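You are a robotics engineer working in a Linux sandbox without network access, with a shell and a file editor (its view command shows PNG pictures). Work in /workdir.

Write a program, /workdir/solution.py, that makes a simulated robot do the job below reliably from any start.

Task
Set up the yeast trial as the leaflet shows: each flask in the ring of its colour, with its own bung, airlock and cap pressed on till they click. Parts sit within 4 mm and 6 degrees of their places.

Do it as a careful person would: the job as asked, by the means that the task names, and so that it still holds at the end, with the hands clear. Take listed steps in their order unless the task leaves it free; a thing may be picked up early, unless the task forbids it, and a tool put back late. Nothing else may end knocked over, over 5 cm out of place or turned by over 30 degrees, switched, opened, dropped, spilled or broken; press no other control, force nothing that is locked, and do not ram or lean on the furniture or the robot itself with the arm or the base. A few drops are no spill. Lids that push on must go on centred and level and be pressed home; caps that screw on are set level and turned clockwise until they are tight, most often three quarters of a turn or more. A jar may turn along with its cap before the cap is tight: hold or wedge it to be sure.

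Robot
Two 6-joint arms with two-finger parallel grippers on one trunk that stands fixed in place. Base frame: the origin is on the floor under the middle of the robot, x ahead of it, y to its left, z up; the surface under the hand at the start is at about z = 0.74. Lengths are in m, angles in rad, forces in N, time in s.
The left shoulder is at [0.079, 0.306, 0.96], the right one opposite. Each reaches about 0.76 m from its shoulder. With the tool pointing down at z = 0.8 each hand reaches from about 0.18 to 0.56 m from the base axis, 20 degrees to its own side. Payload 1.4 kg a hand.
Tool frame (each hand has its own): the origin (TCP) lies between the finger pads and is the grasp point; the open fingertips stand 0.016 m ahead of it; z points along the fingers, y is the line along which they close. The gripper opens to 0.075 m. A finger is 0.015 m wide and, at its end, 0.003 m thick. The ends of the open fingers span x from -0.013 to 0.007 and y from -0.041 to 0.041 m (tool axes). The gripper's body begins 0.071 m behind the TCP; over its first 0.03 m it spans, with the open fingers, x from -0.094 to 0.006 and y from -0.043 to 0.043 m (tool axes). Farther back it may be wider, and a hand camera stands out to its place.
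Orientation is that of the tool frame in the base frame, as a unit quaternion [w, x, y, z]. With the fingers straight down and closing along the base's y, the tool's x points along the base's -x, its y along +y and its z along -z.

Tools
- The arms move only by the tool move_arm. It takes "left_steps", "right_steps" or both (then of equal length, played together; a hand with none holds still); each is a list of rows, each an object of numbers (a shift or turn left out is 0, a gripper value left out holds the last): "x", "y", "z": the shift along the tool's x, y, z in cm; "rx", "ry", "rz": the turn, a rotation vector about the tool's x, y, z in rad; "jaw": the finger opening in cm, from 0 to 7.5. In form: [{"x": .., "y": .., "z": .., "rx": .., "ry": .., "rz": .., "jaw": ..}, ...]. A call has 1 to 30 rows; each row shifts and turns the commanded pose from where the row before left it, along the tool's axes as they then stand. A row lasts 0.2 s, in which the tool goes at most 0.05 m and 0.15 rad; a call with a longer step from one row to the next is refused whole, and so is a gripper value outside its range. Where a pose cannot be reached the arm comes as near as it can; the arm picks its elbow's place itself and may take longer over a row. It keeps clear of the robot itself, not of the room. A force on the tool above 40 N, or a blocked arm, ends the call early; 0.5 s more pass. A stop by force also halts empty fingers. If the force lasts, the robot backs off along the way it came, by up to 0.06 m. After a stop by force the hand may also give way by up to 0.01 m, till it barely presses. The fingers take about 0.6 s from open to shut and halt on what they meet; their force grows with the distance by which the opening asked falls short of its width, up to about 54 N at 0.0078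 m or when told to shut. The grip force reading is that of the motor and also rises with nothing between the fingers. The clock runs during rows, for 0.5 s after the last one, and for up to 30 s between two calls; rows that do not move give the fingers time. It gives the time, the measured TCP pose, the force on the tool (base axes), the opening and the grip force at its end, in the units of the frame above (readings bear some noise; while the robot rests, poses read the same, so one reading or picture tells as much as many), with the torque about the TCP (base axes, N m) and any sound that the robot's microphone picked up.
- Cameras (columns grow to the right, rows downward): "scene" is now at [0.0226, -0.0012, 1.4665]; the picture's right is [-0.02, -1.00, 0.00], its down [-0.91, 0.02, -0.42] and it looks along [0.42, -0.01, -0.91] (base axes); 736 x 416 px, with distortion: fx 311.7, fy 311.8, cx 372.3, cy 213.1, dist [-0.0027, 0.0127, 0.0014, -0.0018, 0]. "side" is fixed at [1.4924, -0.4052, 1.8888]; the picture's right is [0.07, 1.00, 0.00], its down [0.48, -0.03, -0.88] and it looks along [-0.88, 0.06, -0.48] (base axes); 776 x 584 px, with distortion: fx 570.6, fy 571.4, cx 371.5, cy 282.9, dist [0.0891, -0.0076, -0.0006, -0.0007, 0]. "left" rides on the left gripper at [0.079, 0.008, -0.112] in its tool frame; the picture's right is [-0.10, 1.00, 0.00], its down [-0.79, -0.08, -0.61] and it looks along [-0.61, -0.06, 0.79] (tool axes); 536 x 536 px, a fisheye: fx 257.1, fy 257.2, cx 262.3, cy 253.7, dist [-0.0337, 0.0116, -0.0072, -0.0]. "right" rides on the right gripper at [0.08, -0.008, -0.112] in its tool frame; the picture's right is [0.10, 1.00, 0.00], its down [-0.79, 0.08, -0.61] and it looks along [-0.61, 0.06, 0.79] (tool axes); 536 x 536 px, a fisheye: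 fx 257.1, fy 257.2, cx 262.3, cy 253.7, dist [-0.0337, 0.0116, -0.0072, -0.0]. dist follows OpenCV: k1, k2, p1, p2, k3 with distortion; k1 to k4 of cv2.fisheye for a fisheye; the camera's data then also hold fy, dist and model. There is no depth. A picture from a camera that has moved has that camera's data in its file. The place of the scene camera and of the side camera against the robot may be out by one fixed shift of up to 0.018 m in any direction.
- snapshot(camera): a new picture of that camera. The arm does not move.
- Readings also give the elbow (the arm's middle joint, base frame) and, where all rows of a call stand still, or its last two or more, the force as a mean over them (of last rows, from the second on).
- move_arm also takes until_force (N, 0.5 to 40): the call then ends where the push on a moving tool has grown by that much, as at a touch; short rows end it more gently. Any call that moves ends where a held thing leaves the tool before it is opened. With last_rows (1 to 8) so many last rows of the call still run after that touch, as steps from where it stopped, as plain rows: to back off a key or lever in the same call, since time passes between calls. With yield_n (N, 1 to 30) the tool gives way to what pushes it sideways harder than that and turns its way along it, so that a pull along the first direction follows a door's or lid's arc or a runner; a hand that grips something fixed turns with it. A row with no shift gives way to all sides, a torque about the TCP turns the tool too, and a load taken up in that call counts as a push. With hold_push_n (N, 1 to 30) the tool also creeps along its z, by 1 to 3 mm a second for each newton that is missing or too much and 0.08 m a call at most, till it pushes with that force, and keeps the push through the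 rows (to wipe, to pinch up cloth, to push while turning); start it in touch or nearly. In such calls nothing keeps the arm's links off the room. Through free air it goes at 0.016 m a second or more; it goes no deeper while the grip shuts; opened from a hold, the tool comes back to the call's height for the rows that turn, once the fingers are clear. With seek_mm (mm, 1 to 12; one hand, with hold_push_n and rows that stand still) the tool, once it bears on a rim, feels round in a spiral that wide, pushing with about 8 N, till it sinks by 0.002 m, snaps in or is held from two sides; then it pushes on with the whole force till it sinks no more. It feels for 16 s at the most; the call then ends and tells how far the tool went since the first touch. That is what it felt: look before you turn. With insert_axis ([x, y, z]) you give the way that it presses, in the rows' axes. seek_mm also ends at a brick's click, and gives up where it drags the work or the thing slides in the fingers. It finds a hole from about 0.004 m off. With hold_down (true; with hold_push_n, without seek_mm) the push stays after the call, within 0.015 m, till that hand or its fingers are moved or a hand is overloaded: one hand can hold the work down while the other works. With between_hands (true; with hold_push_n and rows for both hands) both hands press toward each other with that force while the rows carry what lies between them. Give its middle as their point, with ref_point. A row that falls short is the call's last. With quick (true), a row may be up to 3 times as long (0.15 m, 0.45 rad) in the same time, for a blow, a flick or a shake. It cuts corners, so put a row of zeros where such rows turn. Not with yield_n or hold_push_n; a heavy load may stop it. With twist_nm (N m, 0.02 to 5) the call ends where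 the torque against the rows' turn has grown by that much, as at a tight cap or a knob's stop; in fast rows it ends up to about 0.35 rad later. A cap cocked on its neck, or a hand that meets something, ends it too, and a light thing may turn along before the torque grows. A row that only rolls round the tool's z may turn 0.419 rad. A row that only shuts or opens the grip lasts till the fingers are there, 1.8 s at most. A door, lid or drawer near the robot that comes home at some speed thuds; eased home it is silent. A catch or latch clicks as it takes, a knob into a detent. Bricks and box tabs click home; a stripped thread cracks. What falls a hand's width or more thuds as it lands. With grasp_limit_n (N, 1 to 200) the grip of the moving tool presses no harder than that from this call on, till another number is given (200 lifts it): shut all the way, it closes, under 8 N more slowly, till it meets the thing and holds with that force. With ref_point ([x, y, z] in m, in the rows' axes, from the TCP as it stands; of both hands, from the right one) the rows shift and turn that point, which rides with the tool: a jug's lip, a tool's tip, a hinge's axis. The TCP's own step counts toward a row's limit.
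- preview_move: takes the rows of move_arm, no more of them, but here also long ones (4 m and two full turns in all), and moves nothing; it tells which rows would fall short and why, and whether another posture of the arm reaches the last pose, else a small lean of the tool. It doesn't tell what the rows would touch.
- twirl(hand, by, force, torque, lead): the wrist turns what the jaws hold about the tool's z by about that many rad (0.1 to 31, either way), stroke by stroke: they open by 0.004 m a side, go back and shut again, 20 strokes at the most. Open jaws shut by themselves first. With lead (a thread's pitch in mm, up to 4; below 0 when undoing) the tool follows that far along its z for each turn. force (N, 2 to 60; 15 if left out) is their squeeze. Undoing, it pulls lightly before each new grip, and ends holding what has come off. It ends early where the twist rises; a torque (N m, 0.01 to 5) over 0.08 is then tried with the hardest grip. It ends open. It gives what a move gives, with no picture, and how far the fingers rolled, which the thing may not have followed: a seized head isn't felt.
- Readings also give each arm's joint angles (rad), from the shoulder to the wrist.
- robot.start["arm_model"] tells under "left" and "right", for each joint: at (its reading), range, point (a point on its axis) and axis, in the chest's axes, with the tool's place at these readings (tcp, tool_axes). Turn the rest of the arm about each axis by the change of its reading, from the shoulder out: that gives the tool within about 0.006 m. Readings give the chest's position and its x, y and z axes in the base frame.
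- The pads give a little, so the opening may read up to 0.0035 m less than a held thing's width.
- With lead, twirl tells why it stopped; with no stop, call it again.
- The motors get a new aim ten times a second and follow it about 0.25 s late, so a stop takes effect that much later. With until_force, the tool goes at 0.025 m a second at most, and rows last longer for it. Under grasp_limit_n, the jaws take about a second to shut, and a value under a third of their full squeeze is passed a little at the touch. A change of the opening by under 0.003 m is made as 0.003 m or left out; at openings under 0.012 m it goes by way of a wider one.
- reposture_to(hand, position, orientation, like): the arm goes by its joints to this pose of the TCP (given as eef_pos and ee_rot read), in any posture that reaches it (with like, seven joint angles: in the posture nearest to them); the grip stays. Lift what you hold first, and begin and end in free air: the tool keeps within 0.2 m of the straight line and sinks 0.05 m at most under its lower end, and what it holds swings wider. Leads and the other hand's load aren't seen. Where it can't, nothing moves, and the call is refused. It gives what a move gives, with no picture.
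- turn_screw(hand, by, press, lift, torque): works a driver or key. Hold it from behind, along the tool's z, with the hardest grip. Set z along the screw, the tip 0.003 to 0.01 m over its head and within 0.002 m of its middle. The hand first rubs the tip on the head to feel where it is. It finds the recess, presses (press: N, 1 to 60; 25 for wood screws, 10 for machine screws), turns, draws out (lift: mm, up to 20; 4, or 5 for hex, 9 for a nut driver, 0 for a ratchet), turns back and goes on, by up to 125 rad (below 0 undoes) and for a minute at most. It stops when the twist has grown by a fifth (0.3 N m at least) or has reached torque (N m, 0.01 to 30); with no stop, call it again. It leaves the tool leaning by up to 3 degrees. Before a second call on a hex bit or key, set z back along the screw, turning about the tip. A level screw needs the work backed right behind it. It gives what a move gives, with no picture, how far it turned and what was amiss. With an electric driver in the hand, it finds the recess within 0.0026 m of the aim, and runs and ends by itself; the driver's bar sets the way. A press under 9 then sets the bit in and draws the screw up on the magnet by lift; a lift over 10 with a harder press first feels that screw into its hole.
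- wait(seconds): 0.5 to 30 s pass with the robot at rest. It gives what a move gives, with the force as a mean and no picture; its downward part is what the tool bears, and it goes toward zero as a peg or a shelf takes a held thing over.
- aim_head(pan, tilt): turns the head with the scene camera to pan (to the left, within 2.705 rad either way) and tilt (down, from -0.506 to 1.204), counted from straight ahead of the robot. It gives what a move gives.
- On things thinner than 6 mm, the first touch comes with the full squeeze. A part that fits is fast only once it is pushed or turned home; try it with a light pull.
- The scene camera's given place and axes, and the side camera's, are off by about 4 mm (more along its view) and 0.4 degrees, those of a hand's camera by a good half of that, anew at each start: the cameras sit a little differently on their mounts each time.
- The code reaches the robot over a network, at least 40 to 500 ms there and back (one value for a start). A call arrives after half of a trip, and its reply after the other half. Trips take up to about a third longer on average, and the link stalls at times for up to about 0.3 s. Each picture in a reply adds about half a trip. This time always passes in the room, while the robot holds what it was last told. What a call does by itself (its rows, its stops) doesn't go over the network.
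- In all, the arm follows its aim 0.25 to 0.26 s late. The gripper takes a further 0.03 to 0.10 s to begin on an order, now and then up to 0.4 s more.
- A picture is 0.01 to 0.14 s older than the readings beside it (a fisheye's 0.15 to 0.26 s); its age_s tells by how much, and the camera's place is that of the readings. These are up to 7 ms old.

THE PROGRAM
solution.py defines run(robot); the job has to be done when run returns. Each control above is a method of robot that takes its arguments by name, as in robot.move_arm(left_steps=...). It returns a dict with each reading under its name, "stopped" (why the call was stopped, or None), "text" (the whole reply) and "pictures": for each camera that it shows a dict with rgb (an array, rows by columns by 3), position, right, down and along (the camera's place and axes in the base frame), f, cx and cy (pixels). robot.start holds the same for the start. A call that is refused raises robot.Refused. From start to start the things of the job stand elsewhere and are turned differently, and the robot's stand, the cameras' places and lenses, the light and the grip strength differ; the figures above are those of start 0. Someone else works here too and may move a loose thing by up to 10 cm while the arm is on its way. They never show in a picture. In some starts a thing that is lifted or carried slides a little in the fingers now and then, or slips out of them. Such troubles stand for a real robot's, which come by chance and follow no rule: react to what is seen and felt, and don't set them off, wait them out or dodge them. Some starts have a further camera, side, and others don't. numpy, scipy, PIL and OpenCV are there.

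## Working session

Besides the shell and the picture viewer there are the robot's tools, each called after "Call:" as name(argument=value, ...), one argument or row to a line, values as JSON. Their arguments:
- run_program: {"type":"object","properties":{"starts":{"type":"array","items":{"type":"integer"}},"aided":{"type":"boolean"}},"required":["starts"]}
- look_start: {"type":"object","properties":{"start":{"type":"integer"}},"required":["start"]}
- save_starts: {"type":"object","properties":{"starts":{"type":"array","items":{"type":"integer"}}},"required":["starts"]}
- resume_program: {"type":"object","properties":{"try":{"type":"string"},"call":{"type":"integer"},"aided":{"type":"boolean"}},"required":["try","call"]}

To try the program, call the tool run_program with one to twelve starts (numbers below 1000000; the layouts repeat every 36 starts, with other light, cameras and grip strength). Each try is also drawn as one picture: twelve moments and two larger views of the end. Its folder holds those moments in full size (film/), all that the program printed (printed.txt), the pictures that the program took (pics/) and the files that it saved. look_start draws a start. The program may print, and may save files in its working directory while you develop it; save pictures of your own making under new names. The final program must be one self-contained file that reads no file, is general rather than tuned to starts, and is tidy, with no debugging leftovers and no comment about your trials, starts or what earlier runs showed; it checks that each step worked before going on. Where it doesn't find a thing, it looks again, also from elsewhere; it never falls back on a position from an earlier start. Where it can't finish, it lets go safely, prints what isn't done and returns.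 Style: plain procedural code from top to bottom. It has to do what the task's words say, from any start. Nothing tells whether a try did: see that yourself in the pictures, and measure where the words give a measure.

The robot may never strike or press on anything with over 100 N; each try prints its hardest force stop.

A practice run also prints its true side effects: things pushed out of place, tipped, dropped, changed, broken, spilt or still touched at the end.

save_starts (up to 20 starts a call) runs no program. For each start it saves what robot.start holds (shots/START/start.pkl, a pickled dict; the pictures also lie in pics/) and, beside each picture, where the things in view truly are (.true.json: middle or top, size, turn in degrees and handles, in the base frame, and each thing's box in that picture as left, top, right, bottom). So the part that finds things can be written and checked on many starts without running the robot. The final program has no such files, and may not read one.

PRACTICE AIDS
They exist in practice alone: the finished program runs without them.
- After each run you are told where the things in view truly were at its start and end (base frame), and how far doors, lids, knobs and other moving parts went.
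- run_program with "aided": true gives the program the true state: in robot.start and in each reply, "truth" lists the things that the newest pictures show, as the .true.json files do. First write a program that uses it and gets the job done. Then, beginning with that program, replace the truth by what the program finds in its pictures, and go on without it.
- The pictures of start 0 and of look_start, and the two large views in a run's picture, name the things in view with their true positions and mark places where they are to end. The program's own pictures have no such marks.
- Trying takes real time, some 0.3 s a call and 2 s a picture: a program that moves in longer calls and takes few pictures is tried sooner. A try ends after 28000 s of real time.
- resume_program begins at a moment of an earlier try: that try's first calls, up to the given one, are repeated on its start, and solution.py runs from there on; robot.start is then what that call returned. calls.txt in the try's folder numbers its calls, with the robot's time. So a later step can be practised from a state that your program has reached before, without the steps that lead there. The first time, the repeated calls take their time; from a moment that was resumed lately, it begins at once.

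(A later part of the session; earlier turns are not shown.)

```bash
cd /workdir && ls && wc -l src/*.py && cat build.sh && cat src/a_head.py && cat src/i_act.py
```

```text
__pycache__
am.py
ba0.py
ba1.py
build.sh
cam.py
crops.py
ct.py
dev.py
devlib.py
ed.py
errm.py
errm2.py
exp_pulse.py
exp_stack.py
grip.py
kin.py
lst.py
main.py
montage.py
off.py
pics
plan.py
pnp0.py
prof.pkl
runs
seg.py
sheet.py
shots
sm.py
solution.py
src
start0
stub.py
t1.py
t10.py
t11.py
t12.py
t13.py
t14.py
t15.py
t16.py
t17.py
t18.py
t19.py
t2.py
t20.py
t3.py
t4.py
t5.py
t6.py
t7.py
t8.py
t9.py
view
vis0.py
vs.py
  100 src/a_head.py
  125 src/b_kin.py
  184 src/c_filter.py
  226 src/d_pic.py
  272 src/e_move.py
  325 src/f_find.py
  206 src/g_plan.py
  190 src/h_look.py
  348 src/i_act.py
 1976 total
#!/bin/bash
cd /workdir; cat src/[a-z]_*.py > main.py; python - <<'PY'
s=open('/workdir/main.py').read().rstrip('\n')+'\n'; open('/workdir/main.py','w').write(s)
PY
"""Sets up the yeast trial: flasks into their rings, then bungs, airlocks and caps.

The hand cameras fit the outlines of the parts. One Kalman filter holds the parts' poses
and the errors of both arms, so every picture also calibrates the arm that took it.
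"""
import itertools
import re

import cv2
import numpy as np
from scipy.sparse.csgraph import dijkstra
from scipy.spatial.transform import Rotation

HANDS = {"left": 1.0, "right": -1.0}
OTHER = {"left": "right", "right": "left"}
COLOURS = ("red", "yellow", "blue")
ORDER = ("flask", "bung", "airlock", "cap")
UP = np.array([0.0, 0.0, 1.0])
MM = 0.001
DEG = np.pi / 180

# Heights of the furniture, in the frame that the filter ties to the rings.
TABLE, BOARD, BOARD_RIM, PLATE, RING_LEVEL, RACK, SOCKET_TOP = 0.740, 0.749, 0.753, 0.753, 0.755, 0.756, 0.779
RING_PITCH, SOCKET_PITCH = 0.0912, 0.08
BOARD_HALF, LEAFLET_HALF, LEAFLET_LEAN = np.array([0.16, 0.135]), 0.21, 28 * DEG
STAND = np.array([(-0.4, -0.5, 0.77), (0.165, 0.5, 0.855)])
AREA, CELL, FINE_CELL = (0.15, 0.9, -0.66, 0.72), 0.003, 0.002

# Coloured surface of each part as (radius, height) about its middle; of a flask, its neck band.
PROFILE = {kind: np.array(points) * MM for kind, points in {
    "ring": [(42.8, -2.3), (42.9, 13.1), (38.6, 13.1), (37.7, 9.6), (37.7, -2.6)],
    "flask": [(17.5, 29.1), (17.5, 51.1)],
    "bung": [(0, -16), (12.2, -16), (13.9, 1.1), (17, 1.1), (16.7, 14.6), (0, 14.6)],
    "airlock": [(0, -42.7), (2.8, -42.7), (4.3, -40.2), (4.3, -18.8), (8.7, -18.8), (8.7, -15.2),
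                (15.5, -6.2), (15.7, 42.4), (0, 42.4)],
    "cap": [(0, -8), (19.4, -8), (19.4, 7.4), (0, 7.4)],
}.items()}
SOLID = dict(PROFILE, flask=np.array([(0, -60), (36, -60), (36, -50), (18, 25), (19, 60), (0, 60)]) * MM,
             socket=np.array([(0, -25), (17.5, -25), (17.5, 1.5), (0, 1.5)]) * MM)
# Stacked cylinders (radius, bottom, top) that enclose each part.
BULK = {kind: np.array(rows) * MM for kind, rows in {
    "ring": [(43, -3, 14)],
    "flask": [(36, -60, -35), (32, -35, -15), (27, -15, 5), (22, 5, 25), (19, 25, 60)],
    "bung": [(13.5, -16, 0), (16.7, 0, 16)],
    "airlock": [(4, -43, -19), (11, -19, -11), (15.8, -11, 43)],
    "cap": [(19.5, -8, 8)],
}.items()}

# Height of each part's middle over that of the part under it once it is home, and how deep it goes in.
SEAT = dict(flask=0.0585, bung=0.0588, airlock=0.0342, cap=0.0393)
DEPTH = dict(flask=0.016, bung=0.017, airlock=0.024, cap=0.012)
# Gripping: the width taken, the heights on the part down to which the fingers may reach, and the pads' middle.
WIDTH = dict(flask=0.037, bung=0.0334, airlock=0.032, cap=0.0395)
GRIP_FEET = dict(flask=[0.029], bung=[0.0045], airlock=[0.004, 0.018], cap=[-0.0058, -0.002])
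MAKESHIFT_FEET = dict(flask=[0.029, 0.04], bung=[-0.004, 0.003], airlock=[-0.01, 0.002, 0.014, 0.026], cap=[-0.002, 0.001])
PINCH, TIP_PINCH = np.array([-0.002, 0.0, 0.008]), np.array([-0.002, 0.0, 0.012])
SIDE_ROOM = (0.018, 0.008)
WEIGHT = dict(flask=2.4, bung=0.2, airlock=0.2, cap=0.05)
SQUEEZE = dict(flask=200, bung=15, airlock=30, cap=22)
# Pressing: a touch, the grip, the light push between pulses, their peaks and a firm push (N).
TOUCH, PRESS_SQUEEZE, LIGHT_PUSH, PEAKS, FIRM_PUSH = 1.7, 34, 4, (10, 17, 20, 23, 26, 29), 25
# How far the soft arm's commanded pose may lie from its true one before it counts as blocked.
MOST_GIVE = 0.235
OPEN, BACK_OFF, DETOUR = 0.075, 0.05, 1.5
LIFT = dict(flask=0.05, bung=0.04, airlock=0.044, cap=0.032)
# Tool poses for pictures from above: x, y to the arm's own side, heading and pitch in degrees.
SURVEY = [(0.25, 0.47, 35, 0), (0.33, 0.42, 0, 0), (0.44, 0.44, 10, 22), (0.45, 0.25, -10, 25), (0.38, 0.26, 30, 5),
          (0.26, 0.28, -15, 0), (0.25, 0.12, -60, 0), (0.36, 0.06, -15, 8), (0.44, 0.06, -25, 28)]
SURVEY_HEIGHT = 0.96
MOST_MOVES = 20
BUNG_ON_SIDE = np.array([np.cos(12 * DEG), 0, np.sin(12 * DEG)])
# How parts may be found: kind, height of the middle, and whether they stand (1), lie (0) or are upside down (-1).
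STANCES = {"high": [("flask", BOARD + 0.06, 1), ("airlock", SOCKET_TOP + 0.019, 1)],
           "low": [("cap", BOARD + 0.005, 1), ("bung", BOARD + 0.013, 1), ("bung", BOARD + 0.013, -1), ("bung", BOARD + 0.011, 0)]}

JOINT_LOW = np.array([-2.5, -1.5, 0.42, -1.53, 0.25, -2.05])
JOINT_HIGH = np.array([2.5, 2.05, 3.0, 1.53, 2.89, 2.05])
WRIST_TO_TCP = np.array([0.044, 0.0, 0.1663])
LEVEL_TOOL = np.array([[0.0, 0.0, 1.0], [0.0, 1.0, 0.0], [-1.0, 0.0, 0.0]])
WRIST_SAG = 0.65 * DEG
SHOULDER_BACKLASH = 0.12 * DEG
JOINT_DRAG = np.array([0.12, 0.3, 0.28, 0.17, 0.25, 0.22]) * DEG
STIFFNESS = np.array([80.0, 80.0, 80.0, 10.0, 10.0, 10.0])
REST = dict.fromkeys(HANDS, np.array([-0.8, -0.15, 1.95, 1.2, 1.57, 0.0]))

# Filter state of one arm: joint offsets, joint play, base shift, tool shift, tool turn.
ARM_SIGMA = np.r_[np.array([0.8, 0.6, 0.8, 2.5, 2.0, 2.5]) * DEG, np.array([0.08, 0.07, 0.1, 0.2, 0.15, 0.15]) * DEG,
                  np.full(3, 9 * MM), np.full(3, 3 * MM), np.full(3, 0.25 * DEG)]
ARM_SLOT = {"left": 0, "right": len(ARM_SIGMA)}


class Trouble(Exception):
    """A step did not work."""


def must(done, what):
    if not done:
        raise Trouble(what)


# ---------------------------------------------------------------- handling

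def grip_pose(w, move):
    tool, axes = holding_poses(*move["grip"][:2], *pose_of(w, move["thing"]), np.array([move["spin"]]))
    return tool[0, 0], axes[0, 0]


def holds(w, thing):
    return w["gap"][thing["hand"]] > 0.6 * WIDTH[thing["kind"]]


def grasp(w, move):
    """Closes in on a part, looking on the way, and takes hold of it."""
    hand, thing = move["hand"], move["thing"]
    planned = pose_of(w, thing)
    rest(w, OTHER[hand])
    set_jaw(w, hand, move["gap"])
    tool, axes = grip_pose(w, move)
    travel(w, hand, solve_joints(w, hand, tool - BACK_OFF * axes[:, 2], axes)[0])
    for back, after in ((BACK_OFF, 0.025), (0.025, 0.002), (0.002, 0)):
        view = look(w, hand, thing)
        if back == BACK_OFF and thing["kind"] == "bung" and planned[0][2] < SOCKET_TOP and shown_share([view["fits"]], [thing], 25) < 0.8:
            check_stance(w, view, thing)
        p, axis = pose_of(w, thing)
        must(np.linalg.norm(p - planned[0]) < 0.007 and axis @ planned[1] > np.cos(12 * DEG), "the part has shifted")
        tool, axes = grip_pose(w, move)
        went = glide(w, hand, tool - after * axes[:, 2], axes, 0.008) and not held_back(w, hand)
        if not went or not after and not settle(w, hand, tool, axes):
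            w["bumps"] += list(fingertips(tool, axes, move["gap"]))
            raise Trouble("the hand met something")
    set_jaw(w, hand, 0.0, grasp_limit_n=SQUEEZE[thing["kind"]])
    take_reading(w, w["robot"].wait(seconds=0.8))
    if abs(w["gap"][hand] - WIDTH[thing["kind"]] + 0.002) > 0.005:
        set_jaw(w, hand, move["gap"])
        raise Trouble("the fingers missed the part")
    tool, axes = tool_pose(w, hand)
    doubt = np.sqrt(np.trace(state_rows(w, thing)[3:] @ w["cov"] @ state_rows(w, thing)[3:].T))
    set_thing(w, thing, (p - tool) @ axes * [1, 0, 1], unit(axis @ axes * [1, 0, 1]), np.array([1.2, 0.7, 1.2]) * MM, doubt + 0.4 * DEG)
    thing.update(hand=hand, origin=(p, axis), gap=move["gap"], placed=False)


def lift(w, thing):
    hand = thing["hand"]
    shift_aim(w, hand, w["aim"][hand] - WEIGHT[thing["kind"]] * strain(w, hand, w["q"][hand], pose_of(w, thing)[0]))
    tool, axes = tool_pose(w, hand)
    must(glide(w, hand, tool + LIFT[thing["kind"]] * UP, axes, 0.01) and holds(w, thing), "the part did not come up")
    look(w, hand, thing)


def carrying_pose(w, thing, p, axis):
    """The tool pose nearest to the present one at which the held part has this pose."""
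    now_p, now_axis = pose_of(w, thing)
    tool, axes = tool_pose(w, thing["hand"])
    swing = turn(np.cross(now_axis, axis))
    return p + swing @ (tool - now_p), swing @ axes


def move_part(w, thing, p, axis, pace):
    must(glide(w, thing["hand"], *carrying_pose(w, thing, p, axis), pace) and holds(w, thing), "the part was not carried there")


def carry(w, thing, goal):
    """Brings a held part over a goal pose, or over its seat."""
    hand, grip = thing["hand"], [v[None] for v in stored_pose(w, thing)]
    cost, spins, gaps = rate_grips(w, hand, thing, grip, *goal) if goal else rate_seating(w, hand, thing, grip)
    must(np.isfinite(cost[0]), "the grip does not reach")
    tool, axes = holding_poses(*grip, *(goal or seat_of(w, thing)), spins)
    travel(w, hand, solve_joints(w, hand, tool[0, 0] + LIFT[thing["kind"]] * UP, axes[0, 0])[0])
    must(holds(w, thing), "the part slipped out")
    thing["gap"] = gaps[0]


def lag(w, hand):
    """How far the tool is above its commanded pose."""
    return np.diff(chain(hand, np.array([w["aim"][hand], w["read"][hand]]))[0][:, 2])[0]


def lower(w, thing, p, axis):
    """Lets a part down along the plumb line through p till it bears on something; gives its height over p."""
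    hand = thing["hand"]
    limit = lag(w, hand) + 0.004 + TOUCH * give(w, hand, w["q"][hand], p)
    for _ in range(18):
        height = pose_of(w, thing)[0][2] - p[2]
        if lag(w, hand) > limit or height < -0.006:
            break
        move_part(w, thing, p + (height - 0.004) * UP, axis, 0.003)
    return height


def ease_in(w, thing):
    """Leans lightly on a part that has caught at the mouth of its seat; gives its height over the seat."""
    hand, (p, axis) = thing["hand"], pose_of(w, thing)
    aim = solve_joints(w, hand, *carrying_pose(w, thing, p - 0.004 * UP, axis))[0] + w["read"][hand] - w["q"][hand]
    shift_aim(w, hand, aim + LIGHT_PUSH * strain(w, hand, aim, p))
    relax(w, hand)
    return pose_of(w, thing)[0][2] - seat_of(w, thing)[0][2]


def draw_off(w, hand, reach=BACK_OFF):
    """Takes a hand a little way off: back along its fingers, or more upward where that leaves more room."""
    tool, axes = tool_pose(w, hand)
    shares = [1] if held_by(w, hand) else [0, 0.5, 1]
    ways = [straight_joints(w, hand, tool + reach * unit(share * UP - (1 - share) * axes[:, 2]), axes) for share in shares]
    rooms = [room_along(w, hand, joints, solids_of(w, hand)).mean() - (margin < -0.12) - 0.005 * share
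             for share, (joints, margin) in zip(shares, ways)]
    if max(rooms) > -0.5:
        follow(w, hand, ways[int(np.argmax(rooms))][0], 0.012)


def release(w, thing):
    """Opens the hand without strain and draws it back."""
    hand = thing["hand"]
    relax(w, hand)
    p, axis = pose_of(w, thing)
    set_jaw(w, hand, thing["gap"])
    thing["hand"] = None
    set_thing(w, thing, p, axis, 2 * MM, 2 * DEG)
    draw_off(w, hand)


def put_down(w, thing, goal):
    hand = thing["hand"]
    carry(w, thing, goal)
    move_part(w, thing, goal[0] + 0.008 * UP, goal[1], 0.008)
    lower(w, thing, *goal)
    release(w, thing)
    look(w, hand, thing)


def line_up(w, thing, height, offset):
    """Holds a part over its seat, with its lower end on the seat's axis."""
    foot = BULK[thing["kind"]][0, 1]
    for _ in range(5):
        (p, axis), (seat, upright) = pose_of(w, thing), seat_of(w, thing)
        miss = p + foot * axis - (seat + foot * upright + height * UP + offset)
        if np.linalg.norm(miss[:2]) < 0.7 * MM and abs(miss[2]) < 0.003 and axis @ upright > np.cos(DEG):
            break
        move_part(w, thing, seat + height * UP + offset, upright, 0.006)


def insert(w, thing):
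    """Sets a held part into its seat as far as it goes freely, watched by both cameras; gives the cameras."""
    hand, kind, base = thing["hand"], thing["kind"], base_of(w, thing)
    carry(w, thing, None)
    loosen_carrier(w, 0.7 * MM, 0.2 * DEG)
    look(w, hand, thing, base)
    seat, axis = seat_of(w, thing)
    move_part(w, thing, seat + (DEPTH[kind] + 0.014) * UP, axis, 0.008)
    watched = watch(w, OTHER[hand], seat + max(BULK[kind][0, 1] + DEPTH[kind], -0.02) * UP)
    cameras = [OTHER[hand], hand] if watched else [hand]
    for attempt in range(5):
        offset = 0.0015 * np.sqrt(attempt) * spin(2, 2.4 * attempt)[:, 0]
        for camera in cameras:
            look(w, camera, thing, base)
        line_up(w, thing, DEPTH[kind] + 0.006, offset)
        look(w, cameras[0], thing, base)
        line_up(w, thing, DEPTH[kind] + 0.005, offset)
        seat, axis = seat_of(w, thing)
        height = lower(w, thing, seat + offset, axis)
        entered = 0.005 if kind == "flask" else DEPTH[kind] - 0.005
        if kind != "flask" and height > entered:
            height = ease_in(w, thing)
        thing["doubted"] = height < -0.005
        if height < entered and not thing["doubted"]:
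            return cameras
        p, axis = pose_of(w, thing)
        move_part(w, thing, p * [1, 1, 0] + (seat[2] + DEPTH[kind] + 0.018) * UP, axis, 0.006)
        must(not thing["doubted"], "the %(colour)s %(kind)s met nothing" % thing)
        allow_shift(w, [thing, base])
    raise Trouble("the %(colour)s %(kind)s does not go in" % thing)


def press(w, thing):
    """Pushes a held part straight down, in ever harder pulses, till it clicks; tells whether it did."""
    hand, clicks = thing["hand"], w["clicks"]
    relax(w, hand)
    set_jaw(w, hand, 0.0, grasp_limit_n=PRESS_SQUEEZE)
    seat = np.r_[pose_of(w, thing)[0][:2], seat_of(w, thing)[0][2]]
    home = solve_joints(w, hand, *carrying_pose(w, thing, seat, UP))[0] + w["read"][hand] - w["q"][hand]
    per_newton = strain(w, hand, home, seat)
    went = shift_aim(w, hand, home + LIGHT_PUSH * per_newton)
    for peak in np.unique(np.minimum(PEAKS, MOST_GIVE / give(w, hand, home, seat))):
        miss = pose_of(w, thing)[0] - seat
        if w["clicks"] > clicks or not went or max(np.linalg.norm(miss[:2]), -miss[2]) > 0.008:
            break
        rise = np.linspace(LIGHT_PUSH, peak, 2 + int((peak - LIGHT_PUSH) / 2.7))
        went = send(w, hand, home + np.r_[rise[1:], peak, rise[::-1]][:, None] * per_newton)
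    relax(w, hand)
    return w["clicks"] > clicks


def tie_to_seat(w, thing):
    """Tells the filter that a part is home: a flask level on the plate, any other part in line with the one below."""
    if thing["kind"] == "flask":
        return stand(w, thing, PLATE)
    base = state_rows(w, base_of(w, thing))
    rows = (state_rows(w, thing) - base - SEAT[thing["kind"]] * np.eye(6, k=3) @ base)[:5]
    miss = np.concatenate(seat_of(w, thing)) - np.concatenate(pose_of(w, thing))
    return constrain(w, rows, miss[:5], np.r_[0.3 * MM, 0.3 * MM, 0.6 * MM, 0.3 * DEG, 0.3 * DEG])


def carry_out(w, move):
    """Does one planned move, and notes how far the part has got."""
    hand, thing = move["hand"], move["thing"]
    cameras, in_place = [hand], thing["placed"]
    grasp(w, move)
    if not in_place:
        lift(w, thing)
        if move["goal"]:
            return put_down(w, thing, move["goal"])
        cameras = insert(w, thing)
    clicked = thing["kind"] != "flask" and press(w, thing)
    release(w, thing)
    thing.update(placed=True, home=clicked)
    loosen_carrier(w, 1.5 * MM, 0.3 * DEG)
    if clicked:
        tie_to_seat(w, thing)
    for camera in cameras:
        look(w, camera, thing, base_of(w, thing))
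    thing["placed"] = clicked or sits_in_seat(w, thing)
    must(thing["placed"], "the %(colour)s %(kind)s is not in its seat" % thing)
    if thing["kind"] == "flask":
        thing["home"] = True
        tie_to_seat(w, thing)
    elif not clicked:
        thing["home"] = thing["failures"] > 1 and pose_of(w, thing)[0][2] - seat_of(w, thing)[0][2] < 0.6 * MM
        must(thing["home"], "the %(colour)s %(kind)s did not click" % thing)
    return None


# ---------------------------------------------------------------- the job

def put_back(w, thing, slid):
    """Sets a held part down on a free spot, or where it came from if it rested well there and has not slid."""
    hand, grip = thing["hand"], [v[None] for v in stored_pose(w, thing)]
    goals = sorted(free_spots(w, thing), key=lambda goal: np.linalg.norm(goal[0] - pose_of(w, thing)[0]))
    if oddness(thing["kind"], *thing["origin"]) < 0.06:
        goals.insert(len(goals) if slid else 0, thing["origin"])
    for goal in goals:
        room = clearance(*part_balls(thing["kind"], goal[0][None] + 0.01 * UP, goal[1][None]), solids_of(w, hand))[0]
        if room > -0.008 and np.isfinite(rate_grips(w, hand, thing, grip, *goal)[0][0]):
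            return put_down(w, thing, goal)
    raise Trouble("no place to put the %(colour)s %(kind)s down" % thing)


def free_hand(w, hand):
    """Empties a hand after a step that failed, and takes it to rest."""
    thing = held_by(w, hand)
    if thing and not holds(w, thing):
        set_thing(w, thing, *pose_of(w, thing), 0.01, 0.1)
        thing.update(hand=None, known=False, doubted=False)
    if not held_by(w, hand) and held_back(w, hand):
        relax(w, hand)
    if room_along(w, hand, w["q"][hand][None], solids_of(w, hand))[0] < 0.02:
        draw_off(w, hand)
    if held_by(w, hand):
        doubted, thing["doubted"] = thing["doubted"], False
        put_back(w, thing, doubted)
        thing["doubted"] |= doubted
    rest(w, hand)


def recover(w):
    """Frees both hands, the empty one first; tells whether that worked."""
    for _ in range(4):
        troubles = 0
        for hand in sorted(HANDS, key=lambda hand: held_by(w, hand) is not None):
            try:
                free_hand(w, hand)
            except Trouble as trouble:
                print("While freeing the hands:", trouble)
                troubles += 1
        if not troubles:
            return True
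    return False


def let_go(w):
    """The last resort: lowers what is still held straight down till it rests, and opens."""
    for thing in [thing for thing in known_things(w) if thing["hand"]]:
        hand, free = thing["hand"], lag(w, thing["hand"])
        for _ in range(50):
            tool, axes = tool_pose(w, hand)
            if lag(w, hand) - free > 0.009 or not follow(w, hand, straight_joints(w, hand, tool - 0.006 * UP, axes)[0], 0.003):
                break
        release(w, thing)


def next_move(w, waiting):
    """The move to do next: parts that only need pressing, then the far seats before the near ones."""
    side = min(HANDS, key=lambda hand: sum(np.linalg.norm(pose_of(w, thing)[0] - shoulder(hand)) for thing in waiting))
    moves = []
    for rank, thing in enumerate(sorted(waiting, key=lambda t: -np.linalg.norm(seat_of(w, t)[0] - shoulder(side)) - t["placed"])):
        moves.append((plan_move(w, thing), 1.2 * rank + 0.5 * thing["failures"]))
        if moves[-1][0]["cost"] + moves[-1][1] < 1.2 * rank + 2:
            break
    move = min(moves, key=lambda move: move[0]["cost"] + move[1])[0]
    for thing in waiting:
        if np.isinf(move["cost"]):
            move = plan_clearing(w, thing)
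    if np.isinf(move["cost"]):
        for thing in waiting:
            thing["doubted"] = True
        raise Trouble("no %(kind)s can be taken" % waiting[0])
    return move


def unfinished(w):
    return [w["things"][key] for key in itertools.product(ORDER, COLOURS) if not w["things"][key]["home"]]


def next_parts(w):
    """The parts of the leaflet's earliest step that are not home yet."""
    return [thing for thing in unfinished(w) if thing["kind"] == unfinished(w)[0]["kind"]]


def set_up(w):
    """Brings all parts home in the leaflet's order."""
    moves_left = dict.fromkeys(ORDER, MOST_MOVES)
    while unfinished(w):
        kind, move = unfinished(w)[0]["kind"], None
        moves_left[kind] -= 1
        must(moves_left[kind] >= 0, "too many tries at the %ss" % kind)
        try:
            if any(thing["doubted"] for thing in known_things(w)) or not all(thing["known"] for thing in next_parts(w)):
                search(w)
            waiting = [thing for thing in next_parts(w) if thing["known"]]
            must(waiting, "a part was not found")
            move = next_move(w, waiting)
            carry_out(w, move)
        except Trouble as trouble:
            print("Trying again:", trouble)
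            if move:
                move["thing"]["failures"] += 1
            must(recover(w), "the hands could not be freed")


def run(robot):
    w = new_world(robot)
    try:
        survey(w)
        set_up(w)
    except Trouble as trouble:
        print("Stopped:", trouble)
    if not recover(w):
        let_go(w)
    undone = ["%(colour)s %(kind)s" % thing for thing in unfinished(w)]
    print("Not done: " + ", ".join(undone) if undone else "All three flasks are set up.")
```

```bash
cd /workdir && cat src/e_move.py src/h_look.py
```

```text
# ---------------------------------------------------------------- room and motion

def finger_balls():
    """Balls (x, y, z, radius) that fill the +y finger of a shut gripper."""
    balls = []
    for z in (14.4, 11, 7, 2, -5, -14, -26, -40, -56):
        radius, back = 1.5 + (16 - z) / 8, -11 - (16 - z) * 0.92
        balls += [(x, radius, z, radius) for x in np.linspace(6.5 - radius, back + radius, 4)]
    return np.array(balls) * MM


FINGER = finger_balls()
PALM = np.array([(x, y, -76, 9) for x in (-88, -58, -29, 0) for y in (-48, -16, 16, 48)]
                + [(x, y, -94, 24) for x in (-75, -15) for y in (-33, 33)] + [(15, 0, -122, 14), (45, 0, -128, 14)]) * MM
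WRIST = np.array([(-46, 0, z, 34) for z in (-115, -145, -175, -200)] + [(84, 0, -124, 21), (-110, 0, -170, 38)]) * MM
HAND_BALLS = 2 * len(FINGER) + len(PALM)


def robot_balls(w, hand, q, gap):
    """Centres (for each row of joint angles) and radii of balls that fill an arm."""
    finger = FINGER + [0, gap / 2, 0, 0]
    balls = np.vstack([finger, finger * [1, -1, 1, 1], PALM, WRIST])
    p, axes, joints, _ = true_chain(w, hand, q)
    share = np.linspace(0, 1, 5)[:, None]
    links = [joints[:, i, None] * (1 - share) + joints[:, i + 1, None] * share for i in (1, 2)]
    centres = np.concatenate([p[:, None] + balls[:, :3] @ np.swapaxes(axes, 1, 2), links[0][:, 2:], links[1][:, 1:]], 1)
    return centres, np.r_[balls[:, 3], np.full(7, 0.05)]


def box(low, high, origin=np.zeros(3), frame=np.eye(3)):
    return origin + frame @ np.add(low, high) / 2, frame, np.subtract(high, low) / 2, False


def drum(p, axis, radius, bottom, top):
    return p + axis * (bottom + top) / 2, frame_of(axis), np.array([radius, radius, (top - bottom) / 2]), True


def solids_of(w, hand=None, without=()):
    """Everything that a hand has to keep off, as boxes and cylinders."""
    solids = list(w["blocks"])
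    rings = [pose_of(w, thing)[0] for thing in known_things(w) if thing["kind"] == "ring"]
    if rings:
        along = rings[2] - rings[0]
        solids.append(box((-0.142, -0.057, -0.03), (0.142, 0.057, PLATE - RING_LEVEL), rings[1], spin(2, np.arctan2(along[1], along[0]))))
    for thing in known_things(w):
        if not among(thing, without) and (not hand or thing["hand"] != hand):
            solids += [drum(*pose_of(w, thing), *row) for row in BULK[thing["kind"]]]
    if hand:
        centres, radii = robot_balls(w, OTHER[hand], w["q"][OTHER[hand]][None], w["gap"][OTHER[hand]])
        kept = []
        for centre, radius in list(zip(centres[0], radii + 0.025))[::-1]:
            if all(np.linalg.norm(centre - other) + radius > size + 0.015 for other, size in kept):
                kept.append((centre, radius))
        solids += [drum(centre, UP, 0.9 * radius, -0.9 * radius, 0.9 * radius) for centre, radius in kept]
    return solids


def clearance(centres, radii, solids):
    """For each row of balls, the least distance to the solids (up to 4 cm)."""
    room = np.full(len(centres), 0.04)
    if not len(centres):
        return room
    low, high = centres.min(0) - radii[:, None] - 0.04, centres.max(0) + radii[:, None] + 0.04
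    for middle, frame, half, is_round in solids:
        extent = np.abs(frame) @ half
        near = ((low < middle + extent) & (high > middle - extent)).all(1)
        if near.any():
            local = np.abs((centres[:, near] - middle) @ frame)
            if is_round:
                local[..., 0] = local[..., 1] = np.hypot(local[..., 0], local[..., 1])
            beyond = (local - half)[..., int(is_round):]
            distance = np.linalg.norm(np.maximum(beyond, 0), axis=-1) + np.minimum(beyond.max(-1), 0)
            room = np.minimum(room, (distance - radii[near]).min(1))
    return room


def held_by(w, hand):
    return next((thing for thing in known_things(w) if thing["hand"] == hand), None)


def part_balls(kind, p, axis):
    """Balls along a part's axis that about fill it."""
    rows = [(z, r) for r, bottom, top in BULK[kind] for z in np.linspace(bottom + min(r, top - bottom) / 2, top - min(r, top - bottom) / 2, 2)]
    heights, radii = np.array(rows).T
    return p[..., None, :] + heights[:, None] * axis[..., None, :], radii


def room_along(w, hand, q, solids):
    """Clearance of an arm and its load at each row of joint angles; negative where a flask would lean."""
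    room = clearance(*robot_balls(w, hand, q, w["gap"][hand]), solids)
    load = held_by(w, hand)
    if load:
        p, axis = pose_of(w, load, {hand: q})
        room = np.minimum(room, clearance(*part_balls(load["kind"], p, axis), solids))
        if load["kind"] == "flask":
            room[axis[:, 2] < min(np.cos(14 * DEG), pose_of(w, load)[1][2] - 0.01)] = -1
    return room


def send(w, hand, aims, jaw=None, **options):
    """Commands the joint angles row by row; tells whether all rows ran as asked."""
    before = w["aim"][hand] - w["read"][hand]
    for first in range(0, len(aims), 30):
        chunk = np.vstack([w["aim"][hand], aims[first:first + 30]])
        p, axes = chain(hand, chunk)[:2]
        steps = np.c_[np.einsum("nij,ni->nj", axes[:-1], np.diff(p, axis=0)) * 100,
                      np.einsum("nij,ni->nj", axes[:-1], turn_between(axes[:-1], axes[1:]))]
        rows = [dict(zip(("x", "y", "z", "rx", "ry", "rz"), step.tolist())) for step in steps]
        if jaw is not None:
            rows[0]["jaw"] = 100 * float(np.clip(jaw, 0, 0.075))
        try:
            reply = w["robot"].move_arm(**{hand + "_steps": rows}, **options)
        except w["robot"].Refused:
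            return False
        take_reading(w, reply)
        short = re.search(r"row (\d+):.*short by ([\d.]+) m", reply["text"])
        if reply["stopped"] or short:
            w["aim"][hand], w["drag"][hand] = w["read"][hand], np.zeros(6)
            if short and not reply["stopped"]:
                row = int(short[1])
                left = min(1.0, (float(short[2]) + MM) / (np.linalg.norm(p[row] - p[row - 1]) + MM))
                w["aim"][hand] = chunk[row] + left * (chunk[row - 1] - chunk[row])
            return False
        w["aim"][hand] = chunk[-1]
    w["drag"][hand] = np.clip(w["drag"][hand] + w["aim"][hand] - w["read"][hand] - before, -JOINT_DRAG, JOINT_DRAG)
    return True


def follow(w, hand, joints, pace, jaw=None, **options):
    """Moves along densely given joint angles at about pace (m) a row, leading each joint by its friction."""
    p, axes = chain(hand, joints)[:2]
    effort = np.max([np.linalg.norm(np.diff(p, axis=0), axis=1) / pace,
                     np.linalg.norm(turn_between(axes[:-1], axes[1:]), axis=1) / np.minimum(0.115, 6 * pace),
                     np.abs(np.diff(joints, axis=0)).max(1) / 0.14], 0)
    done = np.r_[0, np.cumsum(effort + 1e-9)]
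    weights = np.ones(int(done[-1]) + 2)
    weights[[0, -1]] = 0.5
    marks = np.cumsum(weights) / weights.sum() * done[-1]
    aims = np.stack([np.interp(marks, done, column) for column in joints.T], 1)
    last = joints[-1] - joints[max(0, np.searchsorted(done, done[-1] - 2) - 1)]
    urge = np.clip(last / (0.06 * DEG), -1, 1)
    extra = np.abs(urge) * (np.sign(urge) * 0.8 * JOINT_DRAG - w["drag"][hand])
    aims += w["aim"][hand] - w["q"][hand] + extra * np.minimum(1, np.arange(1, len(aims) + 1) / 2)[:, None]
    return send(w, hand, aims, jaw, **options)


def straight_joints(w, hand, p, axes):
    """Joint angles along the straight line from the tool's present pose, and their least margin."""
    here, now = tool_pose(w, hand)
    share = np.linspace(0, 1, 12)[:, None]
    joints, margin = solve_joints(w, hand, here + share * (p - here), turn(share * turn_between(now, axes)) @ now)
    return joints + w["q"][hand] - joints[0], margin[1:].min()


def glide(w, hand, p, axes, pace=0.012, jaw=None, **options):
    """Takes the tool straight to a pose; tells whether it went without a stop."""
    joints, margin = straight_joints(w, hand, p, axes)
    if margin < -0.04:
        raise Trouble("a straight move is out of reach")
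    return follow(w, hand, joints, pace, jaw, **options)


def held_back(w, hand):
    """Whether an empty hand trails its command by more than it does in free air."""
    return np.linalg.norm(np.diff(chain(hand, np.array([w["aim"][hand], w["read"][hand]]))[0], axis=0)) > 0.013


def settle(w, hand, p, axes):
    """Works off what the soft joints leave of a move; tells whether the tool got there."""
    for _ in range(4):
        here, now = tool_pose(w, hand)
        if np.linalg.norm(p - here) < 1.2 * MM and np.linalg.norm(turn_between(now, axes)) < DEG or held_back(w, hand):
            break
        glide(w, hand, p, axes, 0.006)
    return np.linalg.norm(tool_pose(w, hand)[0] - p) < 0.005


def levers(w, hand, q, point):
    """How a point that rides with the hand moves with each joint."""
    points, hinges = true_chain(w, hand, q)[2:]
    return np.cross(hinges, point - points)


def strain(w, hand, q, point):
    """How far the soft joints' aims must lie from their angles to push down on a point with 1 N."""
    return -levers(w, hand, q, point)[..., 2] / STIFFNESS


def give(w, hand, q, point):
    """How far that strain takes the commanded pose from the point."""
    return np.linalg.norm((strain(w, hand, q, point)[..., None] * levers(w, hand, q, point)).sum(-2), axis=-1)


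def shift_aim(w, hand, aim):
    """Eases the joints' aims to new values while the hand bears on something."""
    rows, drag = 2 + int(np.abs(aim - w["aim"][hand]).max() / (1.2 * DEG)), w["drag"][hand]
    done = send(w, hand, np.linspace(w["aim"][hand], aim, rows + 1)[1:])
    w["drag"][hand] = drag * done
    return done


def relax(w, hand):
    """Takes all strain off the joints, so that the hand does not spring when it lets go."""
    shift_aim(w, hand, w["read"][hand])
    w["drag"][hand] = np.zeros(6)


def set_jaw(w, hand, gap, **options):
    send(w, hand, np.tile(w["aim"][hand], (4, 1)), gap, **options)


def joint_line(start, end):
    return np.linspace(start, end, 3 + int(np.abs(end - start).max() / 0.03))


def waypoints(w, hand, ends):
    """Postures above and around both ends of a way."""
    count = 40
    p, axes = [np.repeat(v, count, 0) for v in true_chain(w, hand, ends)[:2]]
    wide = np.tile(np.clip(np.arange(count) - 9, 0, 20) / 20, len(ends))
    swing, twist, pull, lift = w["rng"].uniform([-1, -1, 0, 0.03], [1, 1, 0.3, 0.27], (len(p), 4)).T
    out = np.einsum("nij,nj->ni", spin(2, swing * wide), p - shoulder(hand))
    out[:, :2] *= 1 - pull[:, None] * np.minimum(1, 0.3 + wide)[:, None]
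    axes = spin(2, (swing + twist) * wide) @ axes
    joints, margin = solve_joints(w, hand, shoulder(hand) + out + lift[:, None] * UP, axes)
    return joints[margin > 0.03]


def plan_way(w, hand, goal):
    """Joint angles of a free way to the goal, with the clearance at each; None if there is none."""
    solids = solids_of(w, hand)
    ends = np.array([w["q"][hand], goal])
    end_points, end_room = chain(hand, ends)[0], room_along(w, hand, ends, solids)
    extra = np.vstack([waypoints(w, hand, ends), REST[hand]])
    nodes = np.vstack([ends, extra[room_along(w, hand, extra, solids) > 0.02]])
    lengths = np.linalg.norm((nodes[:, None] - nodes) * [1, 1, 0.8, 0.4, 0.4, 0.3], axis=2) + 0.15
    rooms = {}
    for _ in range(150):
        came_from = dijkstra(lengths, indices=1, return_predecessors=True)[1]
        if came_from[0] < 0:
            break
        route = [0]
        while route[-1] != 1:
            route.append(came_from[route[-1]])
        legs = list(zip(route, route[1:]))
        for a, b in legs:
            if (a, b) not in rooms:
                line = joint_line(nodes[a], nodes[b])
                rooms[a, b] = room_along(w, hand, line, solids)
                away = np.linalg.norm(chain(hand, line)[0][:, None] - end_points, axis=2)
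                if (rooms[a, b] < np.minimum(0.022, (end_room - 0.002 + 0.12 * away).min(1))).any():
                    lengths[a, b] = lengths[b, a] = np.inf
                    break
        else:
            return (np.vstack([joint_line(nodes[a], nodes[b]) for a, b in legs]), np.concatenate([rooms[leg] for leg in legs]))
    return None


def travel(w, hand, goal, jaw=None):
    """Takes an arm to a posture, around everything known."""
    load = held_by(w, hand)
    for _ in range(3):
        way = plan_way(w, hand, goal)
        if way:
            pace = np.clip(way[1][1:], 0.008, 0.026 if load and load["kind"] == "flask" else 0.04)
            if follow(w, hand, way[0], pace, jaw):
                return
            if load:
                raise Trouble("the %(colour)s %(kind)s was not carried all the way" % load)
    raise Trouble("no free way for the %s arm" % hand)


# ---------------------------------------------------------------- looking

def allow_shift(w, things):
    """Widens the estimates of parts that may have slid or been nudged."""
    if any(thing["kind"] == "ring" or thing["placed"] for thing in things):
        loosen_carrier(w, 4 * MM, 1.5 * DEG)
    for thing in things:
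        if thing["hand"] or thing["placed"] and not thing["home"]:
            loosen(w, thing, 4 * MM, (1 if thing["kind"] == "flask" else 4) * DEG, 0)
        elif thing["kind"] != "ring" and not thing["home"]:
            loosen(w, thing, np.array([4, 4, 1.5]) * MM, DEG, 4 * DEG)


def shown_share(fits, things, least):
    """Share of the parts' outlines that the fits confirm; 1 if fewer than the least points were in view."""
    pairs = np.array([fit.get((thing["kind"], thing["colour"]), (0, 0)) for fit in fits for thing in things]).reshape(-1, 2)
    return pairs.prod(1).sum() / pairs[:, 0].sum() if pairs[:, 0].sum() >= least else 1.0


def look(w, hand, *wanted):
    """Takes a picture at rest and updates the filter; the wanted parts must be where they were thought to be."""
    take_reading(w, w["robot"].wait(seconds=0.5))
    view = take_view(w, hand)
    renew_play(w, view["q"])
    before = w["x"].copy(), w["cov"].copy()
    fits = observe(w, view)
    poor = [key for key, (count, share) in fits.items() if count >= 15 and share < 0.6 and among(w["things"][key], wanted)]
    if poor:
        first = w["x"], w["cov"]
        w["x"], w["cov"] = before
        allow_shift(w, [w["things"][key] for key in poor])
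        again = observe(w, view)
        if any(again.get(key, (0, 0))[1] > max(0.55, fits[key][1] + 0.25) for key in poor):
            fits = again
        else:
            w["x"], w["cov"] = first
            set_camera(w, view)
    view["fits"] = fits
    for key, (count, share) in fits.items():
        thing = w["things"][key]
        if count >= 25 and (share < 0.15 or share > 0.6) and (among(thing, wanted) or not among(thing, riders(w))):
            thing["doubted"] = share < 0.15
    w["things"]["ring", "yellow"]["doubted"] |= shown_share([fits], riders(w), 150) < 0.12
    for thing in wanted:
        if thing["doubted"]:
            w["evidence"] = [] if thing["hand"] else [view]
            raise Trouble("the %(colour)s %(kind)s is not where it was" % thing)
    return view


def rest(w, hand):
    if np.abs(w["q"][hand] - REST[hand]).max() > 0.05:
        travel(w, hand, REST[hand], OPEN)


def survey_posture(w, hand, x, y, heading, pitch):
    """Joint angles for a survey pose, raised over whatever stands there; None if there is no room."""
    side = HANDS[hand]
    p = np.array([x, y * side, SURVEY_HEIGHT]) + np.arange(0, 0.1, 0.015)[:, None] * UP
    q, margin = solve_joints(w, hand, p, np.tile(tool_axes(heading * side * DEG, pitch * DEG), (len(p), 1, 1)))
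    return next(iter(q[(margin > 0.02) & (room_along(w, hand, q, solids_of(w, hand)) > 0.025)]), None)


def tour(w, stops):
    """Pictures from the survey poses (hand, pose), one arm after the other."""
    views = []
    for hand in HANDS:
        for pose in [pose for name, pose in stops if name == hand]:
            rest(w, OTHER[hand])
            q = survey_posture(w, hand, *pose)
            if q is not None:
                travel(w, hand, q, OPEN)
                views.append(take_view(w, hand))
    return views


def other_stops(w, stops):
    """Survey poses a little away from the given ones."""
    return [(hand, pose + w["rng"].uniform(-1, 1, 4) * [0.04, 0.05, 25, 8]) for hand, pose in stops]


def search_views(w, views):
    """Finds the missing parts in the views, the clearest first."""
    found = []
    for least in (0.62, 0.5, 0.4):
        new = find_parts(w, views, least)
        for view in views if new else []:
            observe(w, view)
        found += new
    return found


def survey(w):
    """Calibrates both arms and finds the furniture and the parts."""
    w["blocks"] = unknown_room()
    stops = list(itertools.product(HANDS, SURVEY))
    views = tour(w, stops)
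    for hand in HANDS:
        rest(w, hand)
        calibrate_mount(w, hand, [view for view in views if view["hand"] == hand])
    if not find_rings(w, views):
        views += tour(w, other_stops(w, stops))
        must(find_rings(w, views), "the rings were not found")
    find_rack(w, views)
    found = search_views(w, views)
    if not find_furniture(w, views):
        w["blocks"] = unknown_room()
        views += tour(w, other_stops(w, stops))
        must(find_furniture(w, views) or w["boards"], "the boards were not found")
    stand_all(w, found)
    for view in views:
        observe(w, view)


def follow_carrier(w, views):
    """Shifts the estimates of the rings and of all in them to where the views show the rings."""
    sightings = [spot_rings(view) for view in views]
    spots = {colour: np.median([s[colour] for s in sightings if colour in s], 0) for colour in COLOURS if any(colour in s for s in sightings)}
    if spots:
        places = {colour: pose_of(w, w["things"]["ring", colour])[0] for colour in COLOURS}
        set_rings(w, spots, 0.005, 2 * DEG)
        for thing in [thing for thing in known_things(w) if thing["placed"]]:
            state = w["x"][thing["slot"]:]
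            state[:2] += (pose_of(w, w["things"]["ring", thing["colour"]])[0] - places[thing["colour"]])[:2]


def drop_absent(w, views):
    """Follows the carrier if it has moved, and forgets the loose parts that are not at their places."""
    fits = [observe(w, view) for view in views]
    if shown_share(fits, riders(w), 150) < 0.25:
        follow_carrier(w, views)
        fits = [observe(w, view) for view in views]
    for thing in known_things(w):
        covered = thing["kind"] == "ring" or thing["home"] and (thing["kind"] != "flask" or w["things"]["bung", thing["colour"]]["placed"])
        absent = shown_share(fits, [thing], 40) < (0.2 if thing["home"] else 0.4) or thing["doubted"] and not thing["home"]
        if absent and not covered and not thing["hand"]:
            thing.update(known=False, placed=False, home=False)
        thing["doubted"] = False


def search(w):
    """Looks again for the parts that are lost or in doubt: first where they were, then everywhere."""
    lost = [thing for thing in w["things"].values() if thing["doubted"] or not thing["known"]]
    last = np.array([stored_pose(w, thing)[0][:2] for thing in lost])
    stops = sorted(itertools.product(HANDS, SURVEY), key=lambda s: np.linalg.norm(last - np.multiply(s[1][:2], [1, HANDS[s[0]]]), axis=1).min())
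    views, w["evidence"] = w["evidence"], []
    for batch in (stops[:5], stops[5:], other_stops(w, stops)):
        new = tour(w, sorted(batch, key=lambda stop: -stop[1][1]))
        drop_absent(w, new)
        views += new
        found = search_views(w, views)
        stand_all(w, found)
        for thing in found:
            thing["placed"] = thing["kind"] != "flask" and sits_in_seat(w, thing)
        if all(thing["known"] for thing in w["things"].values()):
            break


def watching_postures(w, hand, target, across):
    """Postures from which a free hand sees a point, best first; across is the other camera's line of sight."""
    position, camera = w["mount"][hand]
    azimuth, rise, distance, roll = [v.ravel() for v in np.meshgrid(
        np.arange(0, 360, 15) * DEG, np.array([8, 18, 28, 40]) * DEG, [0.21, 0.25, 0.3], np.array([-90, -45, 0, 45, 90]) * DEG)]
    axes = tool_axes(azimuth, np.pi / 2 - rise) @ spin(2, roll)
    line = axes[..., 2]
    axes = axes @ spin(1, 8 * DEG)
    p = target - distance[:, None] * line - axes @ position
    q, margin = solve_joints(w, hand, p, axes)
    parallel = (unit(line[:, :2]) @ unit(across[:2])) ** 2
    cost = 2 * parallel + 5 * distance + 0.6 * rise + 0.05 / np.maximum(margin, 0.01) + 0.1 * np.abs(q - w["q"][hand]).max(1)
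    usable = np.flatnonzero(margin > 0.05)
    solids = solids_of(w, hand)
    usable = usable[room_along(w, hand, q[usable], solids) > 0.025]
    sight = target - (np.linspace(0.035, 0.2, 12)[:, None, None] * line[usable]).swapaxes(0, 1)
    holder, radii = robot_balls(w, OTHER[hand], w["q"][OTHER[hand]][None], w["gap"][OTHER[hand]])
    blocked = np.min(np.linalg.norm(sight[:, :, None] - holder[0], axis=-1) - radii, (1, 2))
    blocked = np.minimum(blocked, clearance(sight, np.zeros(12), solids_of(w, None, [held_by(w, OTHER[hand])])) + 0.005)
    return q[usable[np.argsort(cost[usable] + 1.5 * np.exp(-np.maximum(blocked, -0.005) / 0.01))]]


def watch(w, hand, target):
    """Brings a free hand's camera to see a point from the side of the other's view; tells whether it could."""
    holder, axes = tool_pose(w, OTHER[hand])
    for q in watching_postures(w, hand, target, target - holder - axes @ w["mount"][OTHER[hand]][0])[:20:5]:
        if plan_way(w, hand, q):
            travel(w, hand, q, OPEN)
            return True
    return False
```

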